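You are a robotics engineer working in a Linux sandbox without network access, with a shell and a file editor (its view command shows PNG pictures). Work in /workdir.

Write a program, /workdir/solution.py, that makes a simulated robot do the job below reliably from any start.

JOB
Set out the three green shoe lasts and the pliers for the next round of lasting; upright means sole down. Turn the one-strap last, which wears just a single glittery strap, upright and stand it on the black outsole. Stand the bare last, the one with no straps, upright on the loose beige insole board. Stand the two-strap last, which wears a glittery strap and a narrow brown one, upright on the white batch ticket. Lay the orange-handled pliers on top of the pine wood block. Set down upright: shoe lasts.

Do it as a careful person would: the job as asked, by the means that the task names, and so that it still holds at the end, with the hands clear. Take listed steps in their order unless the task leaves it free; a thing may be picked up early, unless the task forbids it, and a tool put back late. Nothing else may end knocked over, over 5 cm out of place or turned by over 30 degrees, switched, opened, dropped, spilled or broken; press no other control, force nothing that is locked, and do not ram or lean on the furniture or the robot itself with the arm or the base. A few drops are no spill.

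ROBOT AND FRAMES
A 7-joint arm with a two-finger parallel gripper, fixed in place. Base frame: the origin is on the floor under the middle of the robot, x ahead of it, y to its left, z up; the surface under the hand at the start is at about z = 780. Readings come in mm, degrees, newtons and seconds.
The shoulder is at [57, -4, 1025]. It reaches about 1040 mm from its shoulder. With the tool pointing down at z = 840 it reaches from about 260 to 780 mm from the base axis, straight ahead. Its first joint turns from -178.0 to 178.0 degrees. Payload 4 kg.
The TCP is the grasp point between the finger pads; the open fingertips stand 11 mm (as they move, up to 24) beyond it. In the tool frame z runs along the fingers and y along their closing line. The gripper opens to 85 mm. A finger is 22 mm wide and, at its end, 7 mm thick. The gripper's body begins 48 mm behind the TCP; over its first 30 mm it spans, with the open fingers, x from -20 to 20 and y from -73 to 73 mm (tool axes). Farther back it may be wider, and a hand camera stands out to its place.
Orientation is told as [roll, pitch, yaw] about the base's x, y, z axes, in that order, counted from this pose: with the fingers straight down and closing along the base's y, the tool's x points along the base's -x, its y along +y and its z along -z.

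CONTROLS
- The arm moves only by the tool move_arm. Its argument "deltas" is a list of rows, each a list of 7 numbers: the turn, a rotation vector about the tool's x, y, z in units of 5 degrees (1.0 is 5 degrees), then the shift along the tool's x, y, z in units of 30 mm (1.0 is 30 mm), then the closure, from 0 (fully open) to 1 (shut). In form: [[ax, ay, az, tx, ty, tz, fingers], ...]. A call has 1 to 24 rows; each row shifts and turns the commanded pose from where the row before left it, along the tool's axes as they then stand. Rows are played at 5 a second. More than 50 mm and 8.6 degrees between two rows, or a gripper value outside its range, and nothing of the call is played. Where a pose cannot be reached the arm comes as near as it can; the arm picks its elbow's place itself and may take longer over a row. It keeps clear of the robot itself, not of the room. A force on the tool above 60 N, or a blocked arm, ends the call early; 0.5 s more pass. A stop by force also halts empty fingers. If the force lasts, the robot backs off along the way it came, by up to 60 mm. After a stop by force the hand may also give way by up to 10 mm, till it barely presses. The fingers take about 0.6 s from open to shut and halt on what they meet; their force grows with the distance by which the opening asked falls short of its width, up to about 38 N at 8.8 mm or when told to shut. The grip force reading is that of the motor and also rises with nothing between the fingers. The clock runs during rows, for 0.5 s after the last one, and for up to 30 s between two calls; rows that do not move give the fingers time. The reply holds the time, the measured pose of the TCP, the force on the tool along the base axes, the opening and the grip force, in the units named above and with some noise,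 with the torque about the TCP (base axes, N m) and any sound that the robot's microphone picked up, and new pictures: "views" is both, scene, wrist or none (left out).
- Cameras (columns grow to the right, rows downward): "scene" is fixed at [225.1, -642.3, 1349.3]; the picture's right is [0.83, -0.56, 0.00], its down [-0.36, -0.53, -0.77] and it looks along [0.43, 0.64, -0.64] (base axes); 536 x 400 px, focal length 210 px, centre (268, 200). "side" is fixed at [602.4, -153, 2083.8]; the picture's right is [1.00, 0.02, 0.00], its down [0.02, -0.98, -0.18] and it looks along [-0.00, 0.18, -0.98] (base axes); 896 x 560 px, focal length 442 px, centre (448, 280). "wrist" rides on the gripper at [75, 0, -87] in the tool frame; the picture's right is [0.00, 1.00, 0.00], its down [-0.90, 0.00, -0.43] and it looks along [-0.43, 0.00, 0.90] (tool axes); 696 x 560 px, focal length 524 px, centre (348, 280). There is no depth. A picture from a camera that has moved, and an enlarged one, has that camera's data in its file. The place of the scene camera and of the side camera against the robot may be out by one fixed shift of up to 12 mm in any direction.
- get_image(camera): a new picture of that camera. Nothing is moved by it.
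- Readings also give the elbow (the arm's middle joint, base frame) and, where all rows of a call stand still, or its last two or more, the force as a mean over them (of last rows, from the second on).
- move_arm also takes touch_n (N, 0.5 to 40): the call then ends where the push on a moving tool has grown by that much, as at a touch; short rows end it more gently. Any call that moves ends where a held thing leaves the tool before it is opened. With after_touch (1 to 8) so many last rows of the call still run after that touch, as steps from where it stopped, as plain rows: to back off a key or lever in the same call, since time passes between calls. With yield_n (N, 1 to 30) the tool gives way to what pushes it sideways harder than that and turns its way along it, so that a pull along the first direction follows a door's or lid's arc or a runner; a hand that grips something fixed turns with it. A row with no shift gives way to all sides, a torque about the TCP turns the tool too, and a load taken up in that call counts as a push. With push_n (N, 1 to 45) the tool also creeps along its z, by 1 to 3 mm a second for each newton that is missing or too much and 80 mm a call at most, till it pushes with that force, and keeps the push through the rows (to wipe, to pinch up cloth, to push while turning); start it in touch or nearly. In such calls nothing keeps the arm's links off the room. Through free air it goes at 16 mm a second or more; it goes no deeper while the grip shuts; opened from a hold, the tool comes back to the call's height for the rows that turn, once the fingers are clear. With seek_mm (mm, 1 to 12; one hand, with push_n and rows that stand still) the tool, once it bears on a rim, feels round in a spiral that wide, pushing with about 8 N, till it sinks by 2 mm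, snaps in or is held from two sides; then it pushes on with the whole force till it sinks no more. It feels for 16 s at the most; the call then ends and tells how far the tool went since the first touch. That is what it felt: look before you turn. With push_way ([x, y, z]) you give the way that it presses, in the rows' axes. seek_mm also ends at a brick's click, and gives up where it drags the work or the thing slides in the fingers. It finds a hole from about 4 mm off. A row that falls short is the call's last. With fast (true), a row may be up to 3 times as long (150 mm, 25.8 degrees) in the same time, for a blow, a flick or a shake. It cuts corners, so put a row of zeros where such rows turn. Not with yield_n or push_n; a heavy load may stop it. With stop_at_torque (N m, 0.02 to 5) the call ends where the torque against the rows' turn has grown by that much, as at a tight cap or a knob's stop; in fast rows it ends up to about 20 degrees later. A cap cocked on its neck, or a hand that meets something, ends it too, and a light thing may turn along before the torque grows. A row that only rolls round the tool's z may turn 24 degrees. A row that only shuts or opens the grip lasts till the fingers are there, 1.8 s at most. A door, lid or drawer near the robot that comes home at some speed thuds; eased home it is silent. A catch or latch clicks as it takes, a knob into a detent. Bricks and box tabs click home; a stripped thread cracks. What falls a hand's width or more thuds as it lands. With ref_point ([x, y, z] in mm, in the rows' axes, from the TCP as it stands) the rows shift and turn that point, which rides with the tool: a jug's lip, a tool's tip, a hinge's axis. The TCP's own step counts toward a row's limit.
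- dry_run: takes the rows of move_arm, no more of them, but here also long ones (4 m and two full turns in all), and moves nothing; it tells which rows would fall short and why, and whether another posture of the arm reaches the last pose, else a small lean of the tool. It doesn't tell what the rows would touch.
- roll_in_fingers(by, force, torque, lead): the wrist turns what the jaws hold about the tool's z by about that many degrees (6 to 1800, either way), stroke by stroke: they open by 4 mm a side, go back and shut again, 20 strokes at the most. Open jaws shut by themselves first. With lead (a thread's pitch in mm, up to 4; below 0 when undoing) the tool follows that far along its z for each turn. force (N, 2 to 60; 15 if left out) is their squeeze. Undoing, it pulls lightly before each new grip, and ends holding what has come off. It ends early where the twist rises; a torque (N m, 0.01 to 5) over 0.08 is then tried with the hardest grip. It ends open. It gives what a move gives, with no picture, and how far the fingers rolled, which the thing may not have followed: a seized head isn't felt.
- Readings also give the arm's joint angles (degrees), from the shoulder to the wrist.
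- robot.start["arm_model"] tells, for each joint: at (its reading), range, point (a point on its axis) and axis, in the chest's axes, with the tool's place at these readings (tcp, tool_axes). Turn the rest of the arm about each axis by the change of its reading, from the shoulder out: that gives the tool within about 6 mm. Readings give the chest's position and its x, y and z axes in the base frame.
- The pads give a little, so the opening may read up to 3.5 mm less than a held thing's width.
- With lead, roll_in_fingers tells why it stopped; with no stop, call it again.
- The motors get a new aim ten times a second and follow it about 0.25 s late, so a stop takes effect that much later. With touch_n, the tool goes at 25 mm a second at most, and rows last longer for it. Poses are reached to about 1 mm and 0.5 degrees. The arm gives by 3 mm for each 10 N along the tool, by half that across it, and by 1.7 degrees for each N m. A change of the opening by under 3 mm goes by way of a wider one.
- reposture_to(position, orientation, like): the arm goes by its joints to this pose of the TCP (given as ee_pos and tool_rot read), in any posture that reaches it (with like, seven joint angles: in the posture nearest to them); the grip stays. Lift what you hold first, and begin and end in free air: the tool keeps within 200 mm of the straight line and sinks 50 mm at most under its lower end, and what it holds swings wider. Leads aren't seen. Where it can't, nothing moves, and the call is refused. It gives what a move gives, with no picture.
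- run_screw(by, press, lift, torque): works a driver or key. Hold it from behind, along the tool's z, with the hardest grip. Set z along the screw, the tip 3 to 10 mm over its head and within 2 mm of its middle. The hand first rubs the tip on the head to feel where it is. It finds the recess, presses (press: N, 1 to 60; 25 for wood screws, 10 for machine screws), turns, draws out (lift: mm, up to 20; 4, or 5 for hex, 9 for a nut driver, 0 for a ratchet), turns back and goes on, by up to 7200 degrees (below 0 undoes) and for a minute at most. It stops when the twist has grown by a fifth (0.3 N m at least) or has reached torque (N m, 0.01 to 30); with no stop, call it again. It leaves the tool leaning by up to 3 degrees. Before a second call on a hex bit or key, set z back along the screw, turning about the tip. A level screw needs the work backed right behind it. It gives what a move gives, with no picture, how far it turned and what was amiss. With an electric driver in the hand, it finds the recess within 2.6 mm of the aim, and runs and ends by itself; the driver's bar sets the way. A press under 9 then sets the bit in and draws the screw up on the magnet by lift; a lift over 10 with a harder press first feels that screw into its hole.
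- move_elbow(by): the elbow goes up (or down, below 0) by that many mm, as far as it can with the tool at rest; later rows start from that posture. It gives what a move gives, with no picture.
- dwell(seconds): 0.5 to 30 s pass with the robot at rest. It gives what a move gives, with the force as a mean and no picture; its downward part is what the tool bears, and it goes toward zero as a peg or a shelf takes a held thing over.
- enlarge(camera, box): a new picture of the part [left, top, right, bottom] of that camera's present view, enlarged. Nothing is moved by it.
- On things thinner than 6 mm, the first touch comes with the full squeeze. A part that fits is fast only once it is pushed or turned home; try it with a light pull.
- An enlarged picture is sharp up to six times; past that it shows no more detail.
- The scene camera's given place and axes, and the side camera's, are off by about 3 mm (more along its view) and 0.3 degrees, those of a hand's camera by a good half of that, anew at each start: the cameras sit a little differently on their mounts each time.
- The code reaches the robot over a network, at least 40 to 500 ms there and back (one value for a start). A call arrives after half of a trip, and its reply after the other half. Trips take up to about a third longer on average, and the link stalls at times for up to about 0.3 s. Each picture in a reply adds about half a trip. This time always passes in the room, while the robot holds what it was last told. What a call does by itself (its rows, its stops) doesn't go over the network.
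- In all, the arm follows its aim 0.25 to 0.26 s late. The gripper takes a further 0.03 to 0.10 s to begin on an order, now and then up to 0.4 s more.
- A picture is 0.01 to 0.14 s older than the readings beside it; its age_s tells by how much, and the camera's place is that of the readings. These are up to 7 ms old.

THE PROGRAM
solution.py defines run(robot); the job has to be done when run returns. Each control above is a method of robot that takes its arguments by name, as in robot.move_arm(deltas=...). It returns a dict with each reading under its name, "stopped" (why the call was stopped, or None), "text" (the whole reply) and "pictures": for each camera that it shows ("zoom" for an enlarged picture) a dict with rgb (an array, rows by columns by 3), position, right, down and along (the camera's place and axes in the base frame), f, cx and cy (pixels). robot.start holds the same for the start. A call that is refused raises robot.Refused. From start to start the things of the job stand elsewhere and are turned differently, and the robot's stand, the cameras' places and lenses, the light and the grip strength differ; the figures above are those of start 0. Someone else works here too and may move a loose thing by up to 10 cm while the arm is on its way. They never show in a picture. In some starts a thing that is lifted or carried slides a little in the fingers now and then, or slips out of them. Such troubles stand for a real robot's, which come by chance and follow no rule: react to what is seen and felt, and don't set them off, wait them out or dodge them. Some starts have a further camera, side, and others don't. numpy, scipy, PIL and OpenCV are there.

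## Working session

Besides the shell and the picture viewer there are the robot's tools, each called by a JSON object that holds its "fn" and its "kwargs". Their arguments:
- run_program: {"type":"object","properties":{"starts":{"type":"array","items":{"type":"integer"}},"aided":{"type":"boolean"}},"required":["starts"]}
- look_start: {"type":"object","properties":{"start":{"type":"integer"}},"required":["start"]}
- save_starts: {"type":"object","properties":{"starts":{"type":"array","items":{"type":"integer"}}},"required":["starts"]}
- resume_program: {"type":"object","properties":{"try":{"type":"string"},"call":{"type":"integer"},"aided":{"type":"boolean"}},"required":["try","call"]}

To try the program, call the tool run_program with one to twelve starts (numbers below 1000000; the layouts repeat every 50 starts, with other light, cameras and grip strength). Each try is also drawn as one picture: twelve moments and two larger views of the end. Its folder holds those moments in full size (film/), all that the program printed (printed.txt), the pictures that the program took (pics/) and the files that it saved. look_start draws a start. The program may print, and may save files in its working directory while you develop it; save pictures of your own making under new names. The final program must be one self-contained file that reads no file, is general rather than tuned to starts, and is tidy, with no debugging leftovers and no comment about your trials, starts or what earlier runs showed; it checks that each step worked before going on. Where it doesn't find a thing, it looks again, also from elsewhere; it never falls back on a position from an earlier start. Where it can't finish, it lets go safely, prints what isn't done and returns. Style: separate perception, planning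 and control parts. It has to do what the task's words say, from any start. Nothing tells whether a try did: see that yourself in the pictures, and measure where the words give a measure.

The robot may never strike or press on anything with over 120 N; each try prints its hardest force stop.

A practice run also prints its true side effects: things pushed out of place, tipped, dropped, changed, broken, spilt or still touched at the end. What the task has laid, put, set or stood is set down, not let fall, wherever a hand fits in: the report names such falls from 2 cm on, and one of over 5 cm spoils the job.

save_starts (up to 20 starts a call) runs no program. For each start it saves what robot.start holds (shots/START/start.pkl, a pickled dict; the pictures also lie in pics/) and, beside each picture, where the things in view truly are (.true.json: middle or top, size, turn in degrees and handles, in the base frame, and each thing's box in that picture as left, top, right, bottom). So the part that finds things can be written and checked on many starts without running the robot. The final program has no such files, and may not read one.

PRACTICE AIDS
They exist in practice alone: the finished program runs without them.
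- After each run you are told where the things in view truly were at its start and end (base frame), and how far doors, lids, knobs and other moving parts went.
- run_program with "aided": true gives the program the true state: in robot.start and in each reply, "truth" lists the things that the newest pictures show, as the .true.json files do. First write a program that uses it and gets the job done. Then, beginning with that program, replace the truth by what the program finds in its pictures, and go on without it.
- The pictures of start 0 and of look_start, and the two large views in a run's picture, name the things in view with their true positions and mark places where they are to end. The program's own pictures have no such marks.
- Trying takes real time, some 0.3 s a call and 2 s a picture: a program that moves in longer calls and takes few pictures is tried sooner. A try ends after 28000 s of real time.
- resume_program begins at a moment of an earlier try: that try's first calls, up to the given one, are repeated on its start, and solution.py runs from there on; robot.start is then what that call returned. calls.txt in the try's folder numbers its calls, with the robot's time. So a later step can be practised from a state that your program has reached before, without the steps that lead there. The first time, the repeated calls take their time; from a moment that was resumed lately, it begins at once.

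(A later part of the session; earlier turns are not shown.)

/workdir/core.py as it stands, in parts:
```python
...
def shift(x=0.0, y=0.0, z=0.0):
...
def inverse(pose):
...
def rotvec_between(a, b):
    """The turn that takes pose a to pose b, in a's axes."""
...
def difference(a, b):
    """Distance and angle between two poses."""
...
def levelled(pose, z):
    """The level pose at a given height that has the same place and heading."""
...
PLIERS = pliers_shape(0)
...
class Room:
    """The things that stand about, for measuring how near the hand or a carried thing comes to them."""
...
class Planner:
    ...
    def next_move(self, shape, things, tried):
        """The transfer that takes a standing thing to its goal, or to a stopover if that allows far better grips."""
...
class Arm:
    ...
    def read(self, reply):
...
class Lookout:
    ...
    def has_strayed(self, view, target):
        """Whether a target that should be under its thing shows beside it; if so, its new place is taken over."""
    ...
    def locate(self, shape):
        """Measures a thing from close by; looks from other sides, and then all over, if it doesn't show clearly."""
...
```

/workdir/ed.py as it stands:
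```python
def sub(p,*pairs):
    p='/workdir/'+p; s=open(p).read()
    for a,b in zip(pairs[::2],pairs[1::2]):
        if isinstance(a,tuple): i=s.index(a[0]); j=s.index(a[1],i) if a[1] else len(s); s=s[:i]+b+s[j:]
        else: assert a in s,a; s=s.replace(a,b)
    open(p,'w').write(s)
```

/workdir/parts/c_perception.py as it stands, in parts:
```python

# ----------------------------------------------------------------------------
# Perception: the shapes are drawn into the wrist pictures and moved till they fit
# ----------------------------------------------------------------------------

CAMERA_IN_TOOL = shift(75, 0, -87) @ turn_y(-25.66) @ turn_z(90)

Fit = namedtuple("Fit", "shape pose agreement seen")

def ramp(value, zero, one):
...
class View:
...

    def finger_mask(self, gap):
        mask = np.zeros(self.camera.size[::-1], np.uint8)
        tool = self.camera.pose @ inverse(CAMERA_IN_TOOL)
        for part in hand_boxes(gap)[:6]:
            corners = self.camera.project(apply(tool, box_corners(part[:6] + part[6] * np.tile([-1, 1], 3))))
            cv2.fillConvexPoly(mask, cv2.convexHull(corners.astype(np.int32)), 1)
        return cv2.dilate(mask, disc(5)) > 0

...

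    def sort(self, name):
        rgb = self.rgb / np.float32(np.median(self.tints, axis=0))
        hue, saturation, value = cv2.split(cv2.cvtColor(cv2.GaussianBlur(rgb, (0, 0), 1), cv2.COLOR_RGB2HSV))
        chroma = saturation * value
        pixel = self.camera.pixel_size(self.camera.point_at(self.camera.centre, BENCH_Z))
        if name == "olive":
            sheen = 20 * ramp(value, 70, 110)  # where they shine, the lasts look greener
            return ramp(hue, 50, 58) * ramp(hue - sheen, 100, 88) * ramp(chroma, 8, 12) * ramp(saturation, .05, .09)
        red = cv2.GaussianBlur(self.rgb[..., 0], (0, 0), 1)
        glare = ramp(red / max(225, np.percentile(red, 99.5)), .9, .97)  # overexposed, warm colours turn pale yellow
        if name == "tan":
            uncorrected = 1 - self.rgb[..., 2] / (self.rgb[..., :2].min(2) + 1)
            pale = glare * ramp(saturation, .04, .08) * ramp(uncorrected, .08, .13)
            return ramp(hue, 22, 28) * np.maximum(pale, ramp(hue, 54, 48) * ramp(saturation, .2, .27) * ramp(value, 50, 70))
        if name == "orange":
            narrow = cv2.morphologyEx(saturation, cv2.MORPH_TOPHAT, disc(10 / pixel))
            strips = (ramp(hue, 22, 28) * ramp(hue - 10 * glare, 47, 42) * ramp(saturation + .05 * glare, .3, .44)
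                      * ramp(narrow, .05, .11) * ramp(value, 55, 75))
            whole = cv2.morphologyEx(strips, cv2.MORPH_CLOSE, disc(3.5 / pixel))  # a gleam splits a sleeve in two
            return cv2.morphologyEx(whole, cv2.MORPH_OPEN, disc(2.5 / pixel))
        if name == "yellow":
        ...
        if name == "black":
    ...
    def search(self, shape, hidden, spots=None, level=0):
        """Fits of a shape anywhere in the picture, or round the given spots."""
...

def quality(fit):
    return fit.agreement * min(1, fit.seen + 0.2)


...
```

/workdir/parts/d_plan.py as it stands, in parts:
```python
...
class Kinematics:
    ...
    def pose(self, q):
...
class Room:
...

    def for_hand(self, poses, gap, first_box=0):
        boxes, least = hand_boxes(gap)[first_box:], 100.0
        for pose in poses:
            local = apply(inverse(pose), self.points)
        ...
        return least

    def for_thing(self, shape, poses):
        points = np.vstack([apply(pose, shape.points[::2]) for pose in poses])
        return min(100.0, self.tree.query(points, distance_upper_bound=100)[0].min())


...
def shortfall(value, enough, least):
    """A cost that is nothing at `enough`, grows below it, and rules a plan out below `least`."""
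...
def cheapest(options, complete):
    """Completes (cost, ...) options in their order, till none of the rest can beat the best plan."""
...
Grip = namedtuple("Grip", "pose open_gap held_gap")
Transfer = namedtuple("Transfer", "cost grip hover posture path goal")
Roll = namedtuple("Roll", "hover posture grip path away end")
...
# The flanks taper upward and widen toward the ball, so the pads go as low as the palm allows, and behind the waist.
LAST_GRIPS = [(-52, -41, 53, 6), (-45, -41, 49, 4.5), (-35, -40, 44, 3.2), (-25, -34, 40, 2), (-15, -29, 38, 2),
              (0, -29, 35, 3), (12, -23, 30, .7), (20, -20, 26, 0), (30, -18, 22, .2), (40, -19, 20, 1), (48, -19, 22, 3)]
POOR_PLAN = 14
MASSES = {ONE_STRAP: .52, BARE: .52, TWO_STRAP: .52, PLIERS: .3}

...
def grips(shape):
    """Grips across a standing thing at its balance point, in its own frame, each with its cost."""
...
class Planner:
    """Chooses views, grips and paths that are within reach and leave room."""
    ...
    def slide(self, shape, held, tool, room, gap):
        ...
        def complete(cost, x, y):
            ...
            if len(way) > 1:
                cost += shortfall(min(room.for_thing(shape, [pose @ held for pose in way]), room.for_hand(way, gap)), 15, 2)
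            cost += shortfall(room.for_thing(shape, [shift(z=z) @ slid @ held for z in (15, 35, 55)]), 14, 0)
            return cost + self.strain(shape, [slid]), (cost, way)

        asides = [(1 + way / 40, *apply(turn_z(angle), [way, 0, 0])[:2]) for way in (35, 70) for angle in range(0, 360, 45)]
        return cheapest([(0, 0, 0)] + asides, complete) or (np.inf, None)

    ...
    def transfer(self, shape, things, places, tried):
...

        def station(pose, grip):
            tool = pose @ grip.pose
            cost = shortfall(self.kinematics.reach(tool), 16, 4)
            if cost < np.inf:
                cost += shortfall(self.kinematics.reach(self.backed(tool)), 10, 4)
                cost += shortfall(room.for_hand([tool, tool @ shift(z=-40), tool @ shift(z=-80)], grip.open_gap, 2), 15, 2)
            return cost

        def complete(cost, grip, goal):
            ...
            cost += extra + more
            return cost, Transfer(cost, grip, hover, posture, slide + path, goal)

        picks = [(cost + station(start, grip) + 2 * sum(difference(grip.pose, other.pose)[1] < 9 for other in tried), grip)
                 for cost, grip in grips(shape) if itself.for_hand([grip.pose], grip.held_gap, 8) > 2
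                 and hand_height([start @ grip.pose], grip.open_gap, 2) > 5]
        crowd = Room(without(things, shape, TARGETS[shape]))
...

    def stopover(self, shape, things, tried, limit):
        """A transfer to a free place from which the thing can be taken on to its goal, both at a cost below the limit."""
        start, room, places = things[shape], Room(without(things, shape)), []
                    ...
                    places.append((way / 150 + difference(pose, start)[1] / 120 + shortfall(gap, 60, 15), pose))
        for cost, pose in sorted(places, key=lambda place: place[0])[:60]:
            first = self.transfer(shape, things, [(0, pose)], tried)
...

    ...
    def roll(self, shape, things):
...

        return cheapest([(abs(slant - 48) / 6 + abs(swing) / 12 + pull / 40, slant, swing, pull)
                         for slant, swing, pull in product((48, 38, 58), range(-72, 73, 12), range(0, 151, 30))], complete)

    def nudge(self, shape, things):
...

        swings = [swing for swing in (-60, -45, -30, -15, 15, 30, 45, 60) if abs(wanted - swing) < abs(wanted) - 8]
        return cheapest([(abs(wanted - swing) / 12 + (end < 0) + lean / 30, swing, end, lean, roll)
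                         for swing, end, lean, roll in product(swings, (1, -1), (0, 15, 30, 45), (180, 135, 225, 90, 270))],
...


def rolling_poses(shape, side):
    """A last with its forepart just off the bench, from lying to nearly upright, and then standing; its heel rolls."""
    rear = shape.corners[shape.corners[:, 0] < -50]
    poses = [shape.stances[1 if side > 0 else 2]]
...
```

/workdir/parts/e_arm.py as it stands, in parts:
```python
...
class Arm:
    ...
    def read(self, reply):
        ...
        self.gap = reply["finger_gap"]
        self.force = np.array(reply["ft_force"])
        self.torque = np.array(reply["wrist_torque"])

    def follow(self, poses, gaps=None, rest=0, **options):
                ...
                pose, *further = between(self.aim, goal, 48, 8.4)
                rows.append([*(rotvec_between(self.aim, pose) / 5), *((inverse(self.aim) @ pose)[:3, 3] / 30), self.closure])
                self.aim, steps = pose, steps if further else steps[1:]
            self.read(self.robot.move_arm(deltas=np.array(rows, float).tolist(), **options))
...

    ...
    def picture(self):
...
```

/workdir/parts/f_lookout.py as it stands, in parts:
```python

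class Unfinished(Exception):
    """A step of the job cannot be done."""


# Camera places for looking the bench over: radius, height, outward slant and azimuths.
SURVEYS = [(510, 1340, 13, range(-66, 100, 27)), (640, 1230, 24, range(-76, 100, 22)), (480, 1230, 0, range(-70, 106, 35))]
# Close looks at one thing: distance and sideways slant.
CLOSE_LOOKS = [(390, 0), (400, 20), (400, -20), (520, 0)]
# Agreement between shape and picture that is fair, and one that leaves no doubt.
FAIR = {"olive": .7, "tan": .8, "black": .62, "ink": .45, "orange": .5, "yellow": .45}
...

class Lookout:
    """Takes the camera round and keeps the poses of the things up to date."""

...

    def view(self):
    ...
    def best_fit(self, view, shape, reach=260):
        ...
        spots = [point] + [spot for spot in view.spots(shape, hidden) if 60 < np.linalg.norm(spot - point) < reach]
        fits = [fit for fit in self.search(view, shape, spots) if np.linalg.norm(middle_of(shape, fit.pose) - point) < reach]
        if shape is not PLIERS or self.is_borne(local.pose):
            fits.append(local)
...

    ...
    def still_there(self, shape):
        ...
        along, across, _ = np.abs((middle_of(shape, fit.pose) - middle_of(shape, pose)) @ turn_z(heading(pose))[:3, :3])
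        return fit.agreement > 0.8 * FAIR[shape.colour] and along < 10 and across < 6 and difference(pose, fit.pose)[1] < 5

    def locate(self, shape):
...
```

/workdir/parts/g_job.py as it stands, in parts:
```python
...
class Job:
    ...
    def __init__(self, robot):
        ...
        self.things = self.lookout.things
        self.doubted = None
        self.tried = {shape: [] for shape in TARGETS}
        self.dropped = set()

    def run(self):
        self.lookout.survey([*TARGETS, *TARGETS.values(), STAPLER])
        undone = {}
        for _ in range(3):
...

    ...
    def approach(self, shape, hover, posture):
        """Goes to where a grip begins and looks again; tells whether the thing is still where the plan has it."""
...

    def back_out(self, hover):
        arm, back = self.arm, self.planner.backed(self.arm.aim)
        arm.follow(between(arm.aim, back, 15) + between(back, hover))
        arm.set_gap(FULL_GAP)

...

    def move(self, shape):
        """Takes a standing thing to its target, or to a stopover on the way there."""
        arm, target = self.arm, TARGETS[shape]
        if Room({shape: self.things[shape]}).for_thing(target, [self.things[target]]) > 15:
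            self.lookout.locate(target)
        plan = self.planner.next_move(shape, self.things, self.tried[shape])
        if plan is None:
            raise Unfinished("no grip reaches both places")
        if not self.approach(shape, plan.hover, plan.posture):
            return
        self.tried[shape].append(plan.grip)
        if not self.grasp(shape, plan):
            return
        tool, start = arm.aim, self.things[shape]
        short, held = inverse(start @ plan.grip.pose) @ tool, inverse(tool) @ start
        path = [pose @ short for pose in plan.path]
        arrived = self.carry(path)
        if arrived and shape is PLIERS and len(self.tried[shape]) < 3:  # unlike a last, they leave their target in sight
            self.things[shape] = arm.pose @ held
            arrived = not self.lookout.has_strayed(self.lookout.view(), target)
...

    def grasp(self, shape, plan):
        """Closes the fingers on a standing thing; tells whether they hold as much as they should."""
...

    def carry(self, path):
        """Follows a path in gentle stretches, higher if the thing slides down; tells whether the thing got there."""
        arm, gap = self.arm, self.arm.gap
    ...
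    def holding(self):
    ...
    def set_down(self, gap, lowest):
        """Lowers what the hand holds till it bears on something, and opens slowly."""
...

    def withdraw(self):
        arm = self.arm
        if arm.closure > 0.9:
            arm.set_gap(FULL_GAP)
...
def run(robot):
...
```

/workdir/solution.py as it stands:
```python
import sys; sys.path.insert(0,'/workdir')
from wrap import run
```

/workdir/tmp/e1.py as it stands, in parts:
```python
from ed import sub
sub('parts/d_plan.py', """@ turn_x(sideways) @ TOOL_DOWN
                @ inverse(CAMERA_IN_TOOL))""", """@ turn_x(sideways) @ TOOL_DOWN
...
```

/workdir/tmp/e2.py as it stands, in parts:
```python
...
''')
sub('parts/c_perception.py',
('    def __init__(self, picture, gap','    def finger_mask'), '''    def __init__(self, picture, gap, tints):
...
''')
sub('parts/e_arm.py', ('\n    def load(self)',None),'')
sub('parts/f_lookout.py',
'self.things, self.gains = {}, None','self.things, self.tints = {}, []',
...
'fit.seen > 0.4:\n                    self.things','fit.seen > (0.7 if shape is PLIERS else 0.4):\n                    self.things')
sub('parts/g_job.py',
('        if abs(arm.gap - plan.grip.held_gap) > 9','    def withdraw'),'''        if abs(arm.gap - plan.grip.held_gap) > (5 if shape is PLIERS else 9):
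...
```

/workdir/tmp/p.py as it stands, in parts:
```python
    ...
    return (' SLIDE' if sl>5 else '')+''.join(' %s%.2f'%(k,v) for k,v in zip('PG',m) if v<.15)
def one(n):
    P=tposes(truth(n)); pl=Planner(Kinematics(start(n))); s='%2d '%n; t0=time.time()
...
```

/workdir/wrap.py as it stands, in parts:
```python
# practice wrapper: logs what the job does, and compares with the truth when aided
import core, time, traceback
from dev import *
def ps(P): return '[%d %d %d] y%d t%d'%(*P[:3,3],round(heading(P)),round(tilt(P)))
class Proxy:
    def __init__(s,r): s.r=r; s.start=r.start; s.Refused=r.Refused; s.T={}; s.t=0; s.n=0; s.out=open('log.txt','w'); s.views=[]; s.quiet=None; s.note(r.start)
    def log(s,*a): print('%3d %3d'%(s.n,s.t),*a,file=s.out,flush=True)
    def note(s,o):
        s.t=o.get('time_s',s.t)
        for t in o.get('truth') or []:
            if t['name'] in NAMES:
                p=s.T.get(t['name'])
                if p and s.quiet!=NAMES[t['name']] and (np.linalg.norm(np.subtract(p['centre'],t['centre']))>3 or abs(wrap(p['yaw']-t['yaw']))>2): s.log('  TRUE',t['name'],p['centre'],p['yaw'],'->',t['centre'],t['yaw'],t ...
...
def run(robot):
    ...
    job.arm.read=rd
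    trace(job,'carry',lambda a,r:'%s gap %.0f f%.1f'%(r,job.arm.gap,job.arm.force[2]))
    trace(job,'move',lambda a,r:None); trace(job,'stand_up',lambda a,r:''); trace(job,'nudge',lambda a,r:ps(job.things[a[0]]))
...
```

```bash
cd /workdir && cat > tmp/e.py <<'E'
from ed import sub
sub('parts/c_perception.py',
'''            return ramp(hue, 22, 28) * np.maximum(pale, ramp(hue, 54, 48) * ramp(saturation, .2, .27) * ramp(value, 50, 70))
''','''            warm = ramp(hue, 54, 48) * ramp(saturation, .2, .27) * ramp(value, 50, 70)
            return ramp(hue, 22, 28) * np.maximum(pale, warm)
''',
'''    def sort(self, name):
''','''    def sort(self, name):
        """Works out the map of one colour; "edge" stands for sharp outlines and "ink" for print on paper."""
''',
'''    def finger_mask(self, gap):
''','''    def finger_mask(self, gap):
        """Where the robot's own fingers are in the picture."""
''',
'''def quality(fit):
''','''def quality(fit):
    """A fit's agreement, which counts for less if little of the thing is in sight."""
''')
sub('parts/d_plan.py',
('LAST_GRIPS = [','POOR_PLAN'),
'''LAST_GRIPS = [(-52, -41, 53, 6), (-45, -41, 49, 4.5), (-35, -40, 44, 3.2), (-25, -34, 40, 2),
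              (-15, -29, 38, 2), (0, -29, 35, 3), (12, -23, 30, .7), (20, -20, 26, 0),
              (30, -18, 22, .2), (40, -19, 20, 1), (48, -19, 22, 3)]
''',
'''                cost += shortfall(min(room.for_thing(shape, [pose @ held for pose in way]), room.for_hand(way, gap)), 15, 2)
''','''                cost += shortfall(room.for_thing(shape, [pose @ held for pose in way]), 15, 2)
                cost += shortfall(room.for_hand(way, gap), 15, 2)
''' if 0 else '''                clearance = min(room.for_thing(shape, [pose @ held for pose in way]), room.for_hand(way, gap))
                cost += shortfall(clearance, 15, 2)
''',
'''[:2]) for way in (35, 70) for angle in range(0, 360, 45)]''','''[:2])
                  for way, angle in product((35, 70), range(0, 360, 45))]''',
'''                cost += shortfall(room.for_hand([tool, tool @ shift(z=-40), tool @ shift(z=-80)], grip.open_gap, 2), 15, 2)
''','''                way_in = [tool @ shift(z=z) for z in (0, -40, -80)]
                cost += shortfall(room.for_hand(way_in, grip.open_gap, 2), 15, 2)
''',
'''        picks = [(cost + station(start, grip) + 2 * sum(difference(grip.pose, other.pose)[1] < 9 for other in tried), grip)
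                 for cost, grip in grips(shape) if itself.for_hand([grip.pose], grip.held_gap, 8) > 2
''','''        def repeats(grip):
            return sum(difference(grip.pose, other.pose)[1] < 9 for other in tried)

        picks = [(cost + station(start, grip) + 2 * repeats(grip), grip) for cost, grip in grips(shape)
                 if itself.for_hand([grip.pose], grip.held_gap, 8) > 2
''',
'"""A transfer to a free place from which the thing can be taken on to its goal, both at a cost below the limit."""',
'"""A transfer to a free place from which the thing can be taken on to its goal, each below the cost limit."""',
'for cost, pose in sorted(places, key=lambda place: place[0])[:60]:','for _, pose in sorted(places, key=lambda place: place[0])[:60]:',
'''        return cheapest([(abs(slant - 48) / 6 + abs(swing) / 12 + pull / 40, slant, swing, pull)
                         for slant, swing, pull in product((48, 38, 58), range(-72, 73, 12), range(0, 151, 30))], complete)
''','''        options = product((48, 38, 58), range(-72, 73, 12), range(0, 151, 30))
        return cheapest([(abs(slant - 48) / 6 + abs(swing) / 12 + pull / 40, slant, swing, pull)
                         for slant, swing, pull in options], complete)
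''',
('        return cheapest([(abs(wanted - swing) / 12','\n\ndef rolling_poses'),
'''        options = product(swings, (1, -1), (0, 15, 30, 45), (180, 135, 225, 90, 270))
        return cheapest([(abs(wanted - swing) / 12 + (end < 0) + lean / 30, swing, end, lean, roll)
                         for swing, end, lean, roll in options], complete)
''',
'"cost grip hover posture path goal"','"cost grip hover posture path"',
'slide + path, goal)','slide + path)',
'''    def for_hand(self, poses, gap, first_box=0):
''','''    def for_hand(self, poses, gap, first_box=0):
        """The least clearance of the hand, counting its boxes from the given one on."""
''',
'''    def for_thing(self, shape, poses):
''','''    def for_thing(self, shape, poses):
        """The least clearance of a thing in these poses."""
''',
'''        def station(pose, grip):
''','''        def station(pose, grip):
            """The cost of having the hand in this grip where the thing is in this pose."""
''')
sub('parts/e_arm.py',
'''        self.force = np.array(reply["ft_force"])
        self.torque = np.array(reply["wrist_torque"])
''','',
'''                rows.append([*(rotvec_between(self.aim, pose) / 5), *((inverse(self.aim) @ pose)[:3, 3] / 30), self.closure])
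''','''                turn, way = rotvec_between(self.aim, pose), (inverse(self.aim) @ pose)[:3, 3]
                rows.append([*(turn / 5), *(way / 30), self.closure])
''','''
# ----------------------------------------------------------------------------
# Control''','''

# ----------------------------------------------------------------------------
# Control''')
sub('parts/f_lookout.py',
'''

class Unfinished(Exception):
    """A step of the job cannot be done."""


# Camera places''','''

# ----------------------------------------------------------------------------
# Looking about: where the camera goes, and which fits to believe
# ----------------------------------------------------------------------------

# Camera places''',
'''range(-66, 100, 27)), (640, 1230, 24, range(-76, 100, 22)), (480''','''range(-66, 100, 27)),
           (640, 1230, 24, range(-76, 100, 22)),
           (480''',
'''class Lookout:''','''class Unfinished(Exception):
    """A step of the job cannot be done."""


class Lookout:''',
'''        fits = [fit for fit in self.search(view, shape, spots) if np''','''        fits = [fit for fit in self.search(view, shape, spots)
                if np''',
'''        return fit.agreement > 0.8 * FAIR[shape.colour] and along < 10 and across < 6 and difference(pose, fit.pose)[1] < 5
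''','''        unmoved = along < 10 and across < 6 and difference(pose, fit.pose)[1] < 5
        return unmoved and fit.agreement > 0.8 * FAIR[shape.colour]
''')
sub('parts/g_job.py',
'''        if arrived and shape is PLIERS and len(self.tried[shape]) < 3:  # unlike a last, they leave their target in sight
''','''        if arrived and shape is PLIERS and len(self.tried[shape]) < 3:  # they leave their target in sight
''')
sub('wrap.py',"job.arm.force[2]","job.arm.reply['ft_force'][2]")
sub('tmp/p.py','def one(n):','''import core
class TT(core.Transfer):
    goal=property(lambda s:s.path[-1].goal)
class A(np.ndarray): pass
_c=Planner.carry
def _carry(self,shape,held,tool,goal,*a):
    r=_c(self,shape,held,tool,goal,*a)
    if r[1]: r[1][-1]=r[1][-1].view(A); r[1][-1].goal=goal
    return r
Planner.carry=_carry; core.Transfer=TT
def one(n):''')
E
./py tmp/e.py; sh mk.sh; awk 'length>120{print FILENAME":"FNR": "$0}' parts/*.py; ./py tmp/p.py '[7,18]'
```

```text
 7 roll 48,0,0 c34/64 |one l20 s0 H c1  h45 |bar VIA l-35 s0 T c5  SLIDE P-0.07 |bar l-25 s0 T c2  h75 |two l-15 s0 T c2  h45 |pli l16 s-1 H c1  h91 p10 11s
18 roll 48,12,38 c16/58 |one l20 s0 T c1  h150 |bar l-52 s0 T c9  SLIDE P-0.11 h75 |two l-15 s0 T c3  h110 |pli l24 s-1 H c4  G0.14 h61 p10 8s
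```

```bash
cd /workdir && cat > tmp/e.py <<'E'
from ed import sub
sub('parts/g_job.py',
('    def move(self, shape):','    def grasp('),
'''    def move(self, shape):
        """Takes a standing thing to its target, or to a stopover on the way there."""
        target = TARGETS[shape]
        if Room({shape: self.things[shape]}).for_thing(target, [self.things[target]]) > 15:
            self.lookout.locate(target)
        plan = self.planner.next_move(shape, self.things, self.tried[shape])
        if plan is None:
            raise Unfinished("no grip reaches both places")
        if not self.approach(shape, plan.hover, plan.posture):
            return
        self.tried[shape].append(plan.grip)
        if self.grasp(shape, plan):
            self.deliver(shape, plan)
            self.withdraw()

''',
'''    def carry(self, path):
''','''    def deliver(self, shape, plan):
        """Carries a gripped thing over and sets it down; takes it back if the way is barred or its target is gone."""
        arm, tool, start = self.arm, self.arm.aim, self.things[shape]
        short, held = inverse(start @ plan.grip.pose) @ tool, inverse(tool) @ start
        path = [pose @ short for pose in plan.path]
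        arrived = self.carry(path)
        if arrived and shape is PLIERS and len(self.tried[shape]) < 3:  # they leave their target in sight
            self.things[shape] = arm.pose @ held
            arrived = not self.lookout.has_strayed(self.lookout.view(), TARGETS[shape])
        if not arrived and self.holding():
            reached = np.argmin([sum(difference(pose, arm.pose)) for pose in path])
            self.carry([arm.aim] + [pose for pose in path[reached::-1] if pose[2, 3] > tool[2, 3] + 25])
        if self.holding():
            self.set_down(plan.grip.open_gap, tool[2, 3] - 12)
            self.dropped.discard(shape)
        else:
            self.dropped.add(shape)
        on_block = shape is PLIERS and arm.pose[2, 3] > BENCH_Z + 40 and shape not in self.dropped
        self.things[shape] = levelled(arm.pose @ held, BENCH_Z + 35 * on_block)

    def carry(self, path):
''',
'''    def run(self):
''','''    def run(self):
        """Goes through the steps in their order, and again till a round of looks finds nothing left to mend."""
''',
'''    def withdraw(self):
''','''    def withdraw(self):
        """Takes the open hand up and away from what it has held."""
''',
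'''    def back_out(self, hover):
''','''    def back_out(self, hover):
        """Draws the hand back from a grip and opens it fully."""
''',
'''        self.doubted = None
        self.tried = {shape: [] for shape in TARGETS}
        self.dropped = set()
''','''        self.doubted = None  # the pose that the last look from over a grip did not bear out
        self.tried = {shape: [] for shape in TARGETS}
        self.dropped = set()  # things that fell, and so have to be set down anew wherever they lie
''')
E
./py tmp/e.py; cat parts/*.py > solution.py; cp solution.py tmp/solution_v2.py; awk 'length>120' solution.py; python -c "
import ast;ast.parse(open('solution.py').read())"; grep -n 'open(\|import\|print' solution.py; wc solution.py
```

```text
7:from collections import namedtuple
8:from itertools import product
10:import cv2
11:import numpy as np
12:from scipy.optimize import minimize
13:from scipy.spatial import ConvexHull, cKDTree
14:from scipy.spatial.transform import Rotation
378:        """Works out the map of one colour; "edge" stands for sharp outlines and "ink" for print on paper."""
1296:            print(f"Not done: the {shape.name} on the {TARGETS[shape].name}, as {reason}.")
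1298:            print("Done: the three lasts and the pliers are set out.")
 1463  9200 74566 solution.py
```

{"fn": "run_program", "kwargs": {"starts": [203,212]}}

```text
start 203: the program ran to its end; ended at 406 s after 129 calls; force stops 0; side effects: none; picture: runs/044_start203/film.png
truly, at the start (base frame, mm): one-strap shoe last middle [731.0, 388.0, 812.0], turned -116.0 degrees; right outsole middle [420.0, 101.0, 782.0], turned 146.0 degrees; left-foot bare last middle [246.0, 791.0, 830.0], turned 113.0 degrees; left insole board middle [159.0, 423.0, 804.0], turned 25.0 degrees; two-strap shoe last middle [542.0, 438.0, 832.0], turned 42.0 degrees; batch ticket middle [465.0, 235.0, 781.0], turned -48.0 degrees; lasting pliers middle [615.0, -128.0, 787.0], turned 135.0 degrees; pine test block middle [678.0, 36.0, 797.0], turned -69.0 degrees; pliers handle middle [607.0, -141.0, 786.0], turned to 1.5 degrees (shut 0.0, open 32.0)
truly, at the end (base frame, mm): one-strap shoe last middle [422.0, 102.0, 836.0], turned 146.0 degrees; right outsole middle [420.0, 101.0, 782.0], turned 146.0 degrees; left-foot bare last middle [157.0, 426.0, 834.0], turned 24.0 degrees; left insole board middle [159.0, 424.0, 804.0], turned 25.0 degrees; two-strap shoe last middle [473.0, 230.0, 833.0], turned -48.0 degrees; batch ticket middle [466.0, 234.0, 781.0], turned -48.0 degrees; lasting pliers middle [683.0, 26.0, 822.0], turned -68.0 degrees; pine test block middle [678.0, 36.0, 797.0], turned -69.0 degrees; pliers handle middle [693.0, 34.0, 821.0], turned to 0.0 degrees (shut 0.0, open 32.0)
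truly, parts that move: pliers handle turns from 0 (shut) to 32 (open) degrees: 1.5 at the start, -0 to 1.5 on the way, 0 at the end; stapler trigger turns from 0 (shut) to 24 (open) degrees: -0 at the start, -0 to -0 on the way, -0 at the end; magazine cover slides from 0 (shut) to 105 (open) mm: 0 at the start, 0 to 0 on the way, 0 at the end; safety foot slides from 0 (shut) to 5 (open) mm: -0 at the start, -0 to -0 on the way, -0 at the end; staple carton flap turns from 0 (shut) to 88 (open) degrees: 86 at the start, 86 to 86 on the way, 86 at the end
Done: the three lasts and the pliers are set out.

start 212: the program ran to its end; ended at 386 s after 134 calls; force stops 0; side effects: none; picture: runs/044_start212/film.png
truly, at the start (base frame, mm): one-strap shoe last middle [696.0, 424.0, 812.0], turned -116.0 degrees; right outsole middle [322.0, 260.0, 782.0], turned 47.0 degrees; left-foot bare last middle [334.0, 679.0, 830.0], turned -12.0 degrees; left insole board middle [137.0, 480.0, 804.0], turned -178.0 degrees; two-strap shoe last middle [568.0, 568.0, 832.0], turned 37.0 degrees; batch ticket middle [460.0, 120.0, 781.0], turned 142.0 degrees; lasting pliers middle [589.0, -71.0, 787.0], turned 116.0 degrees; pine test block middle [758.0, 132.0, 797.0], turned 150.0 degrees
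truly, at the end (base frame, mm): one-strap shoe last middle [323.0, 257.0, 836.0], turned 47.0 degrees; right outsole middle [322.0, 260.0, 782.0], turned 47.0 degrees; left-foot bare last middle [138.0, 480.0, 834.0], turned -179.0 degrees; left insole board middle [137.0, 480.0, 804.0], turned -178.0 degrees; two-strap shoe last middle [453.0, 124.0, 833.0], turned 142.0 degrees; batch ticket middle [459.0, 121.0, 781.0], turned 142.0 degrees; lasting pliers middle [767.0, 124.0, 822.0], turned -30.0 degrees; pine test block middle [758.0, 132.0, 797.0], turned 150.0 degrees; pliers handle middle [771.0, 137.0, 821.0], turned to -0.0 degrees (shut 0.0, open 32.0); air stapler middle [823.0, -176.0, 801.0], turned 144.0 degrees; stapler trigger middle [844.0, -156.0, 800.0], turned to -0.0 degrees (shut 0.0, open 24.0); safety foot middle [912.0, -117.0, 796.0], slid to -0.0 (shut 0.0, open 5.0)
truly, parts that move: pliers handle turns from 0 (shut) to 32 (open) degrees: 1.5 at the start, -0 to 1.5 on the way, -0 at the end; stapler trigger turns from 0 (shut) to 24 (open) degrees: -0 at the start, -0 to -0 on the way, -0 at the end; magazine cover slides from 0 (shut) to 105 (open) mm: 0 at the start, 0 to 0 on the way, 0 at the end; safety foot slides from 0 (shut) to 5 (open) mm: -0 at the start, -0 to -0 on the way, -0 at the end; staple carton flap turns from 0 (shut) to 88 (open) degrees: 86 at the start, 86 to 86 on the way, 86 at the end
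Done: the three lasts and the pliers are set out.
```

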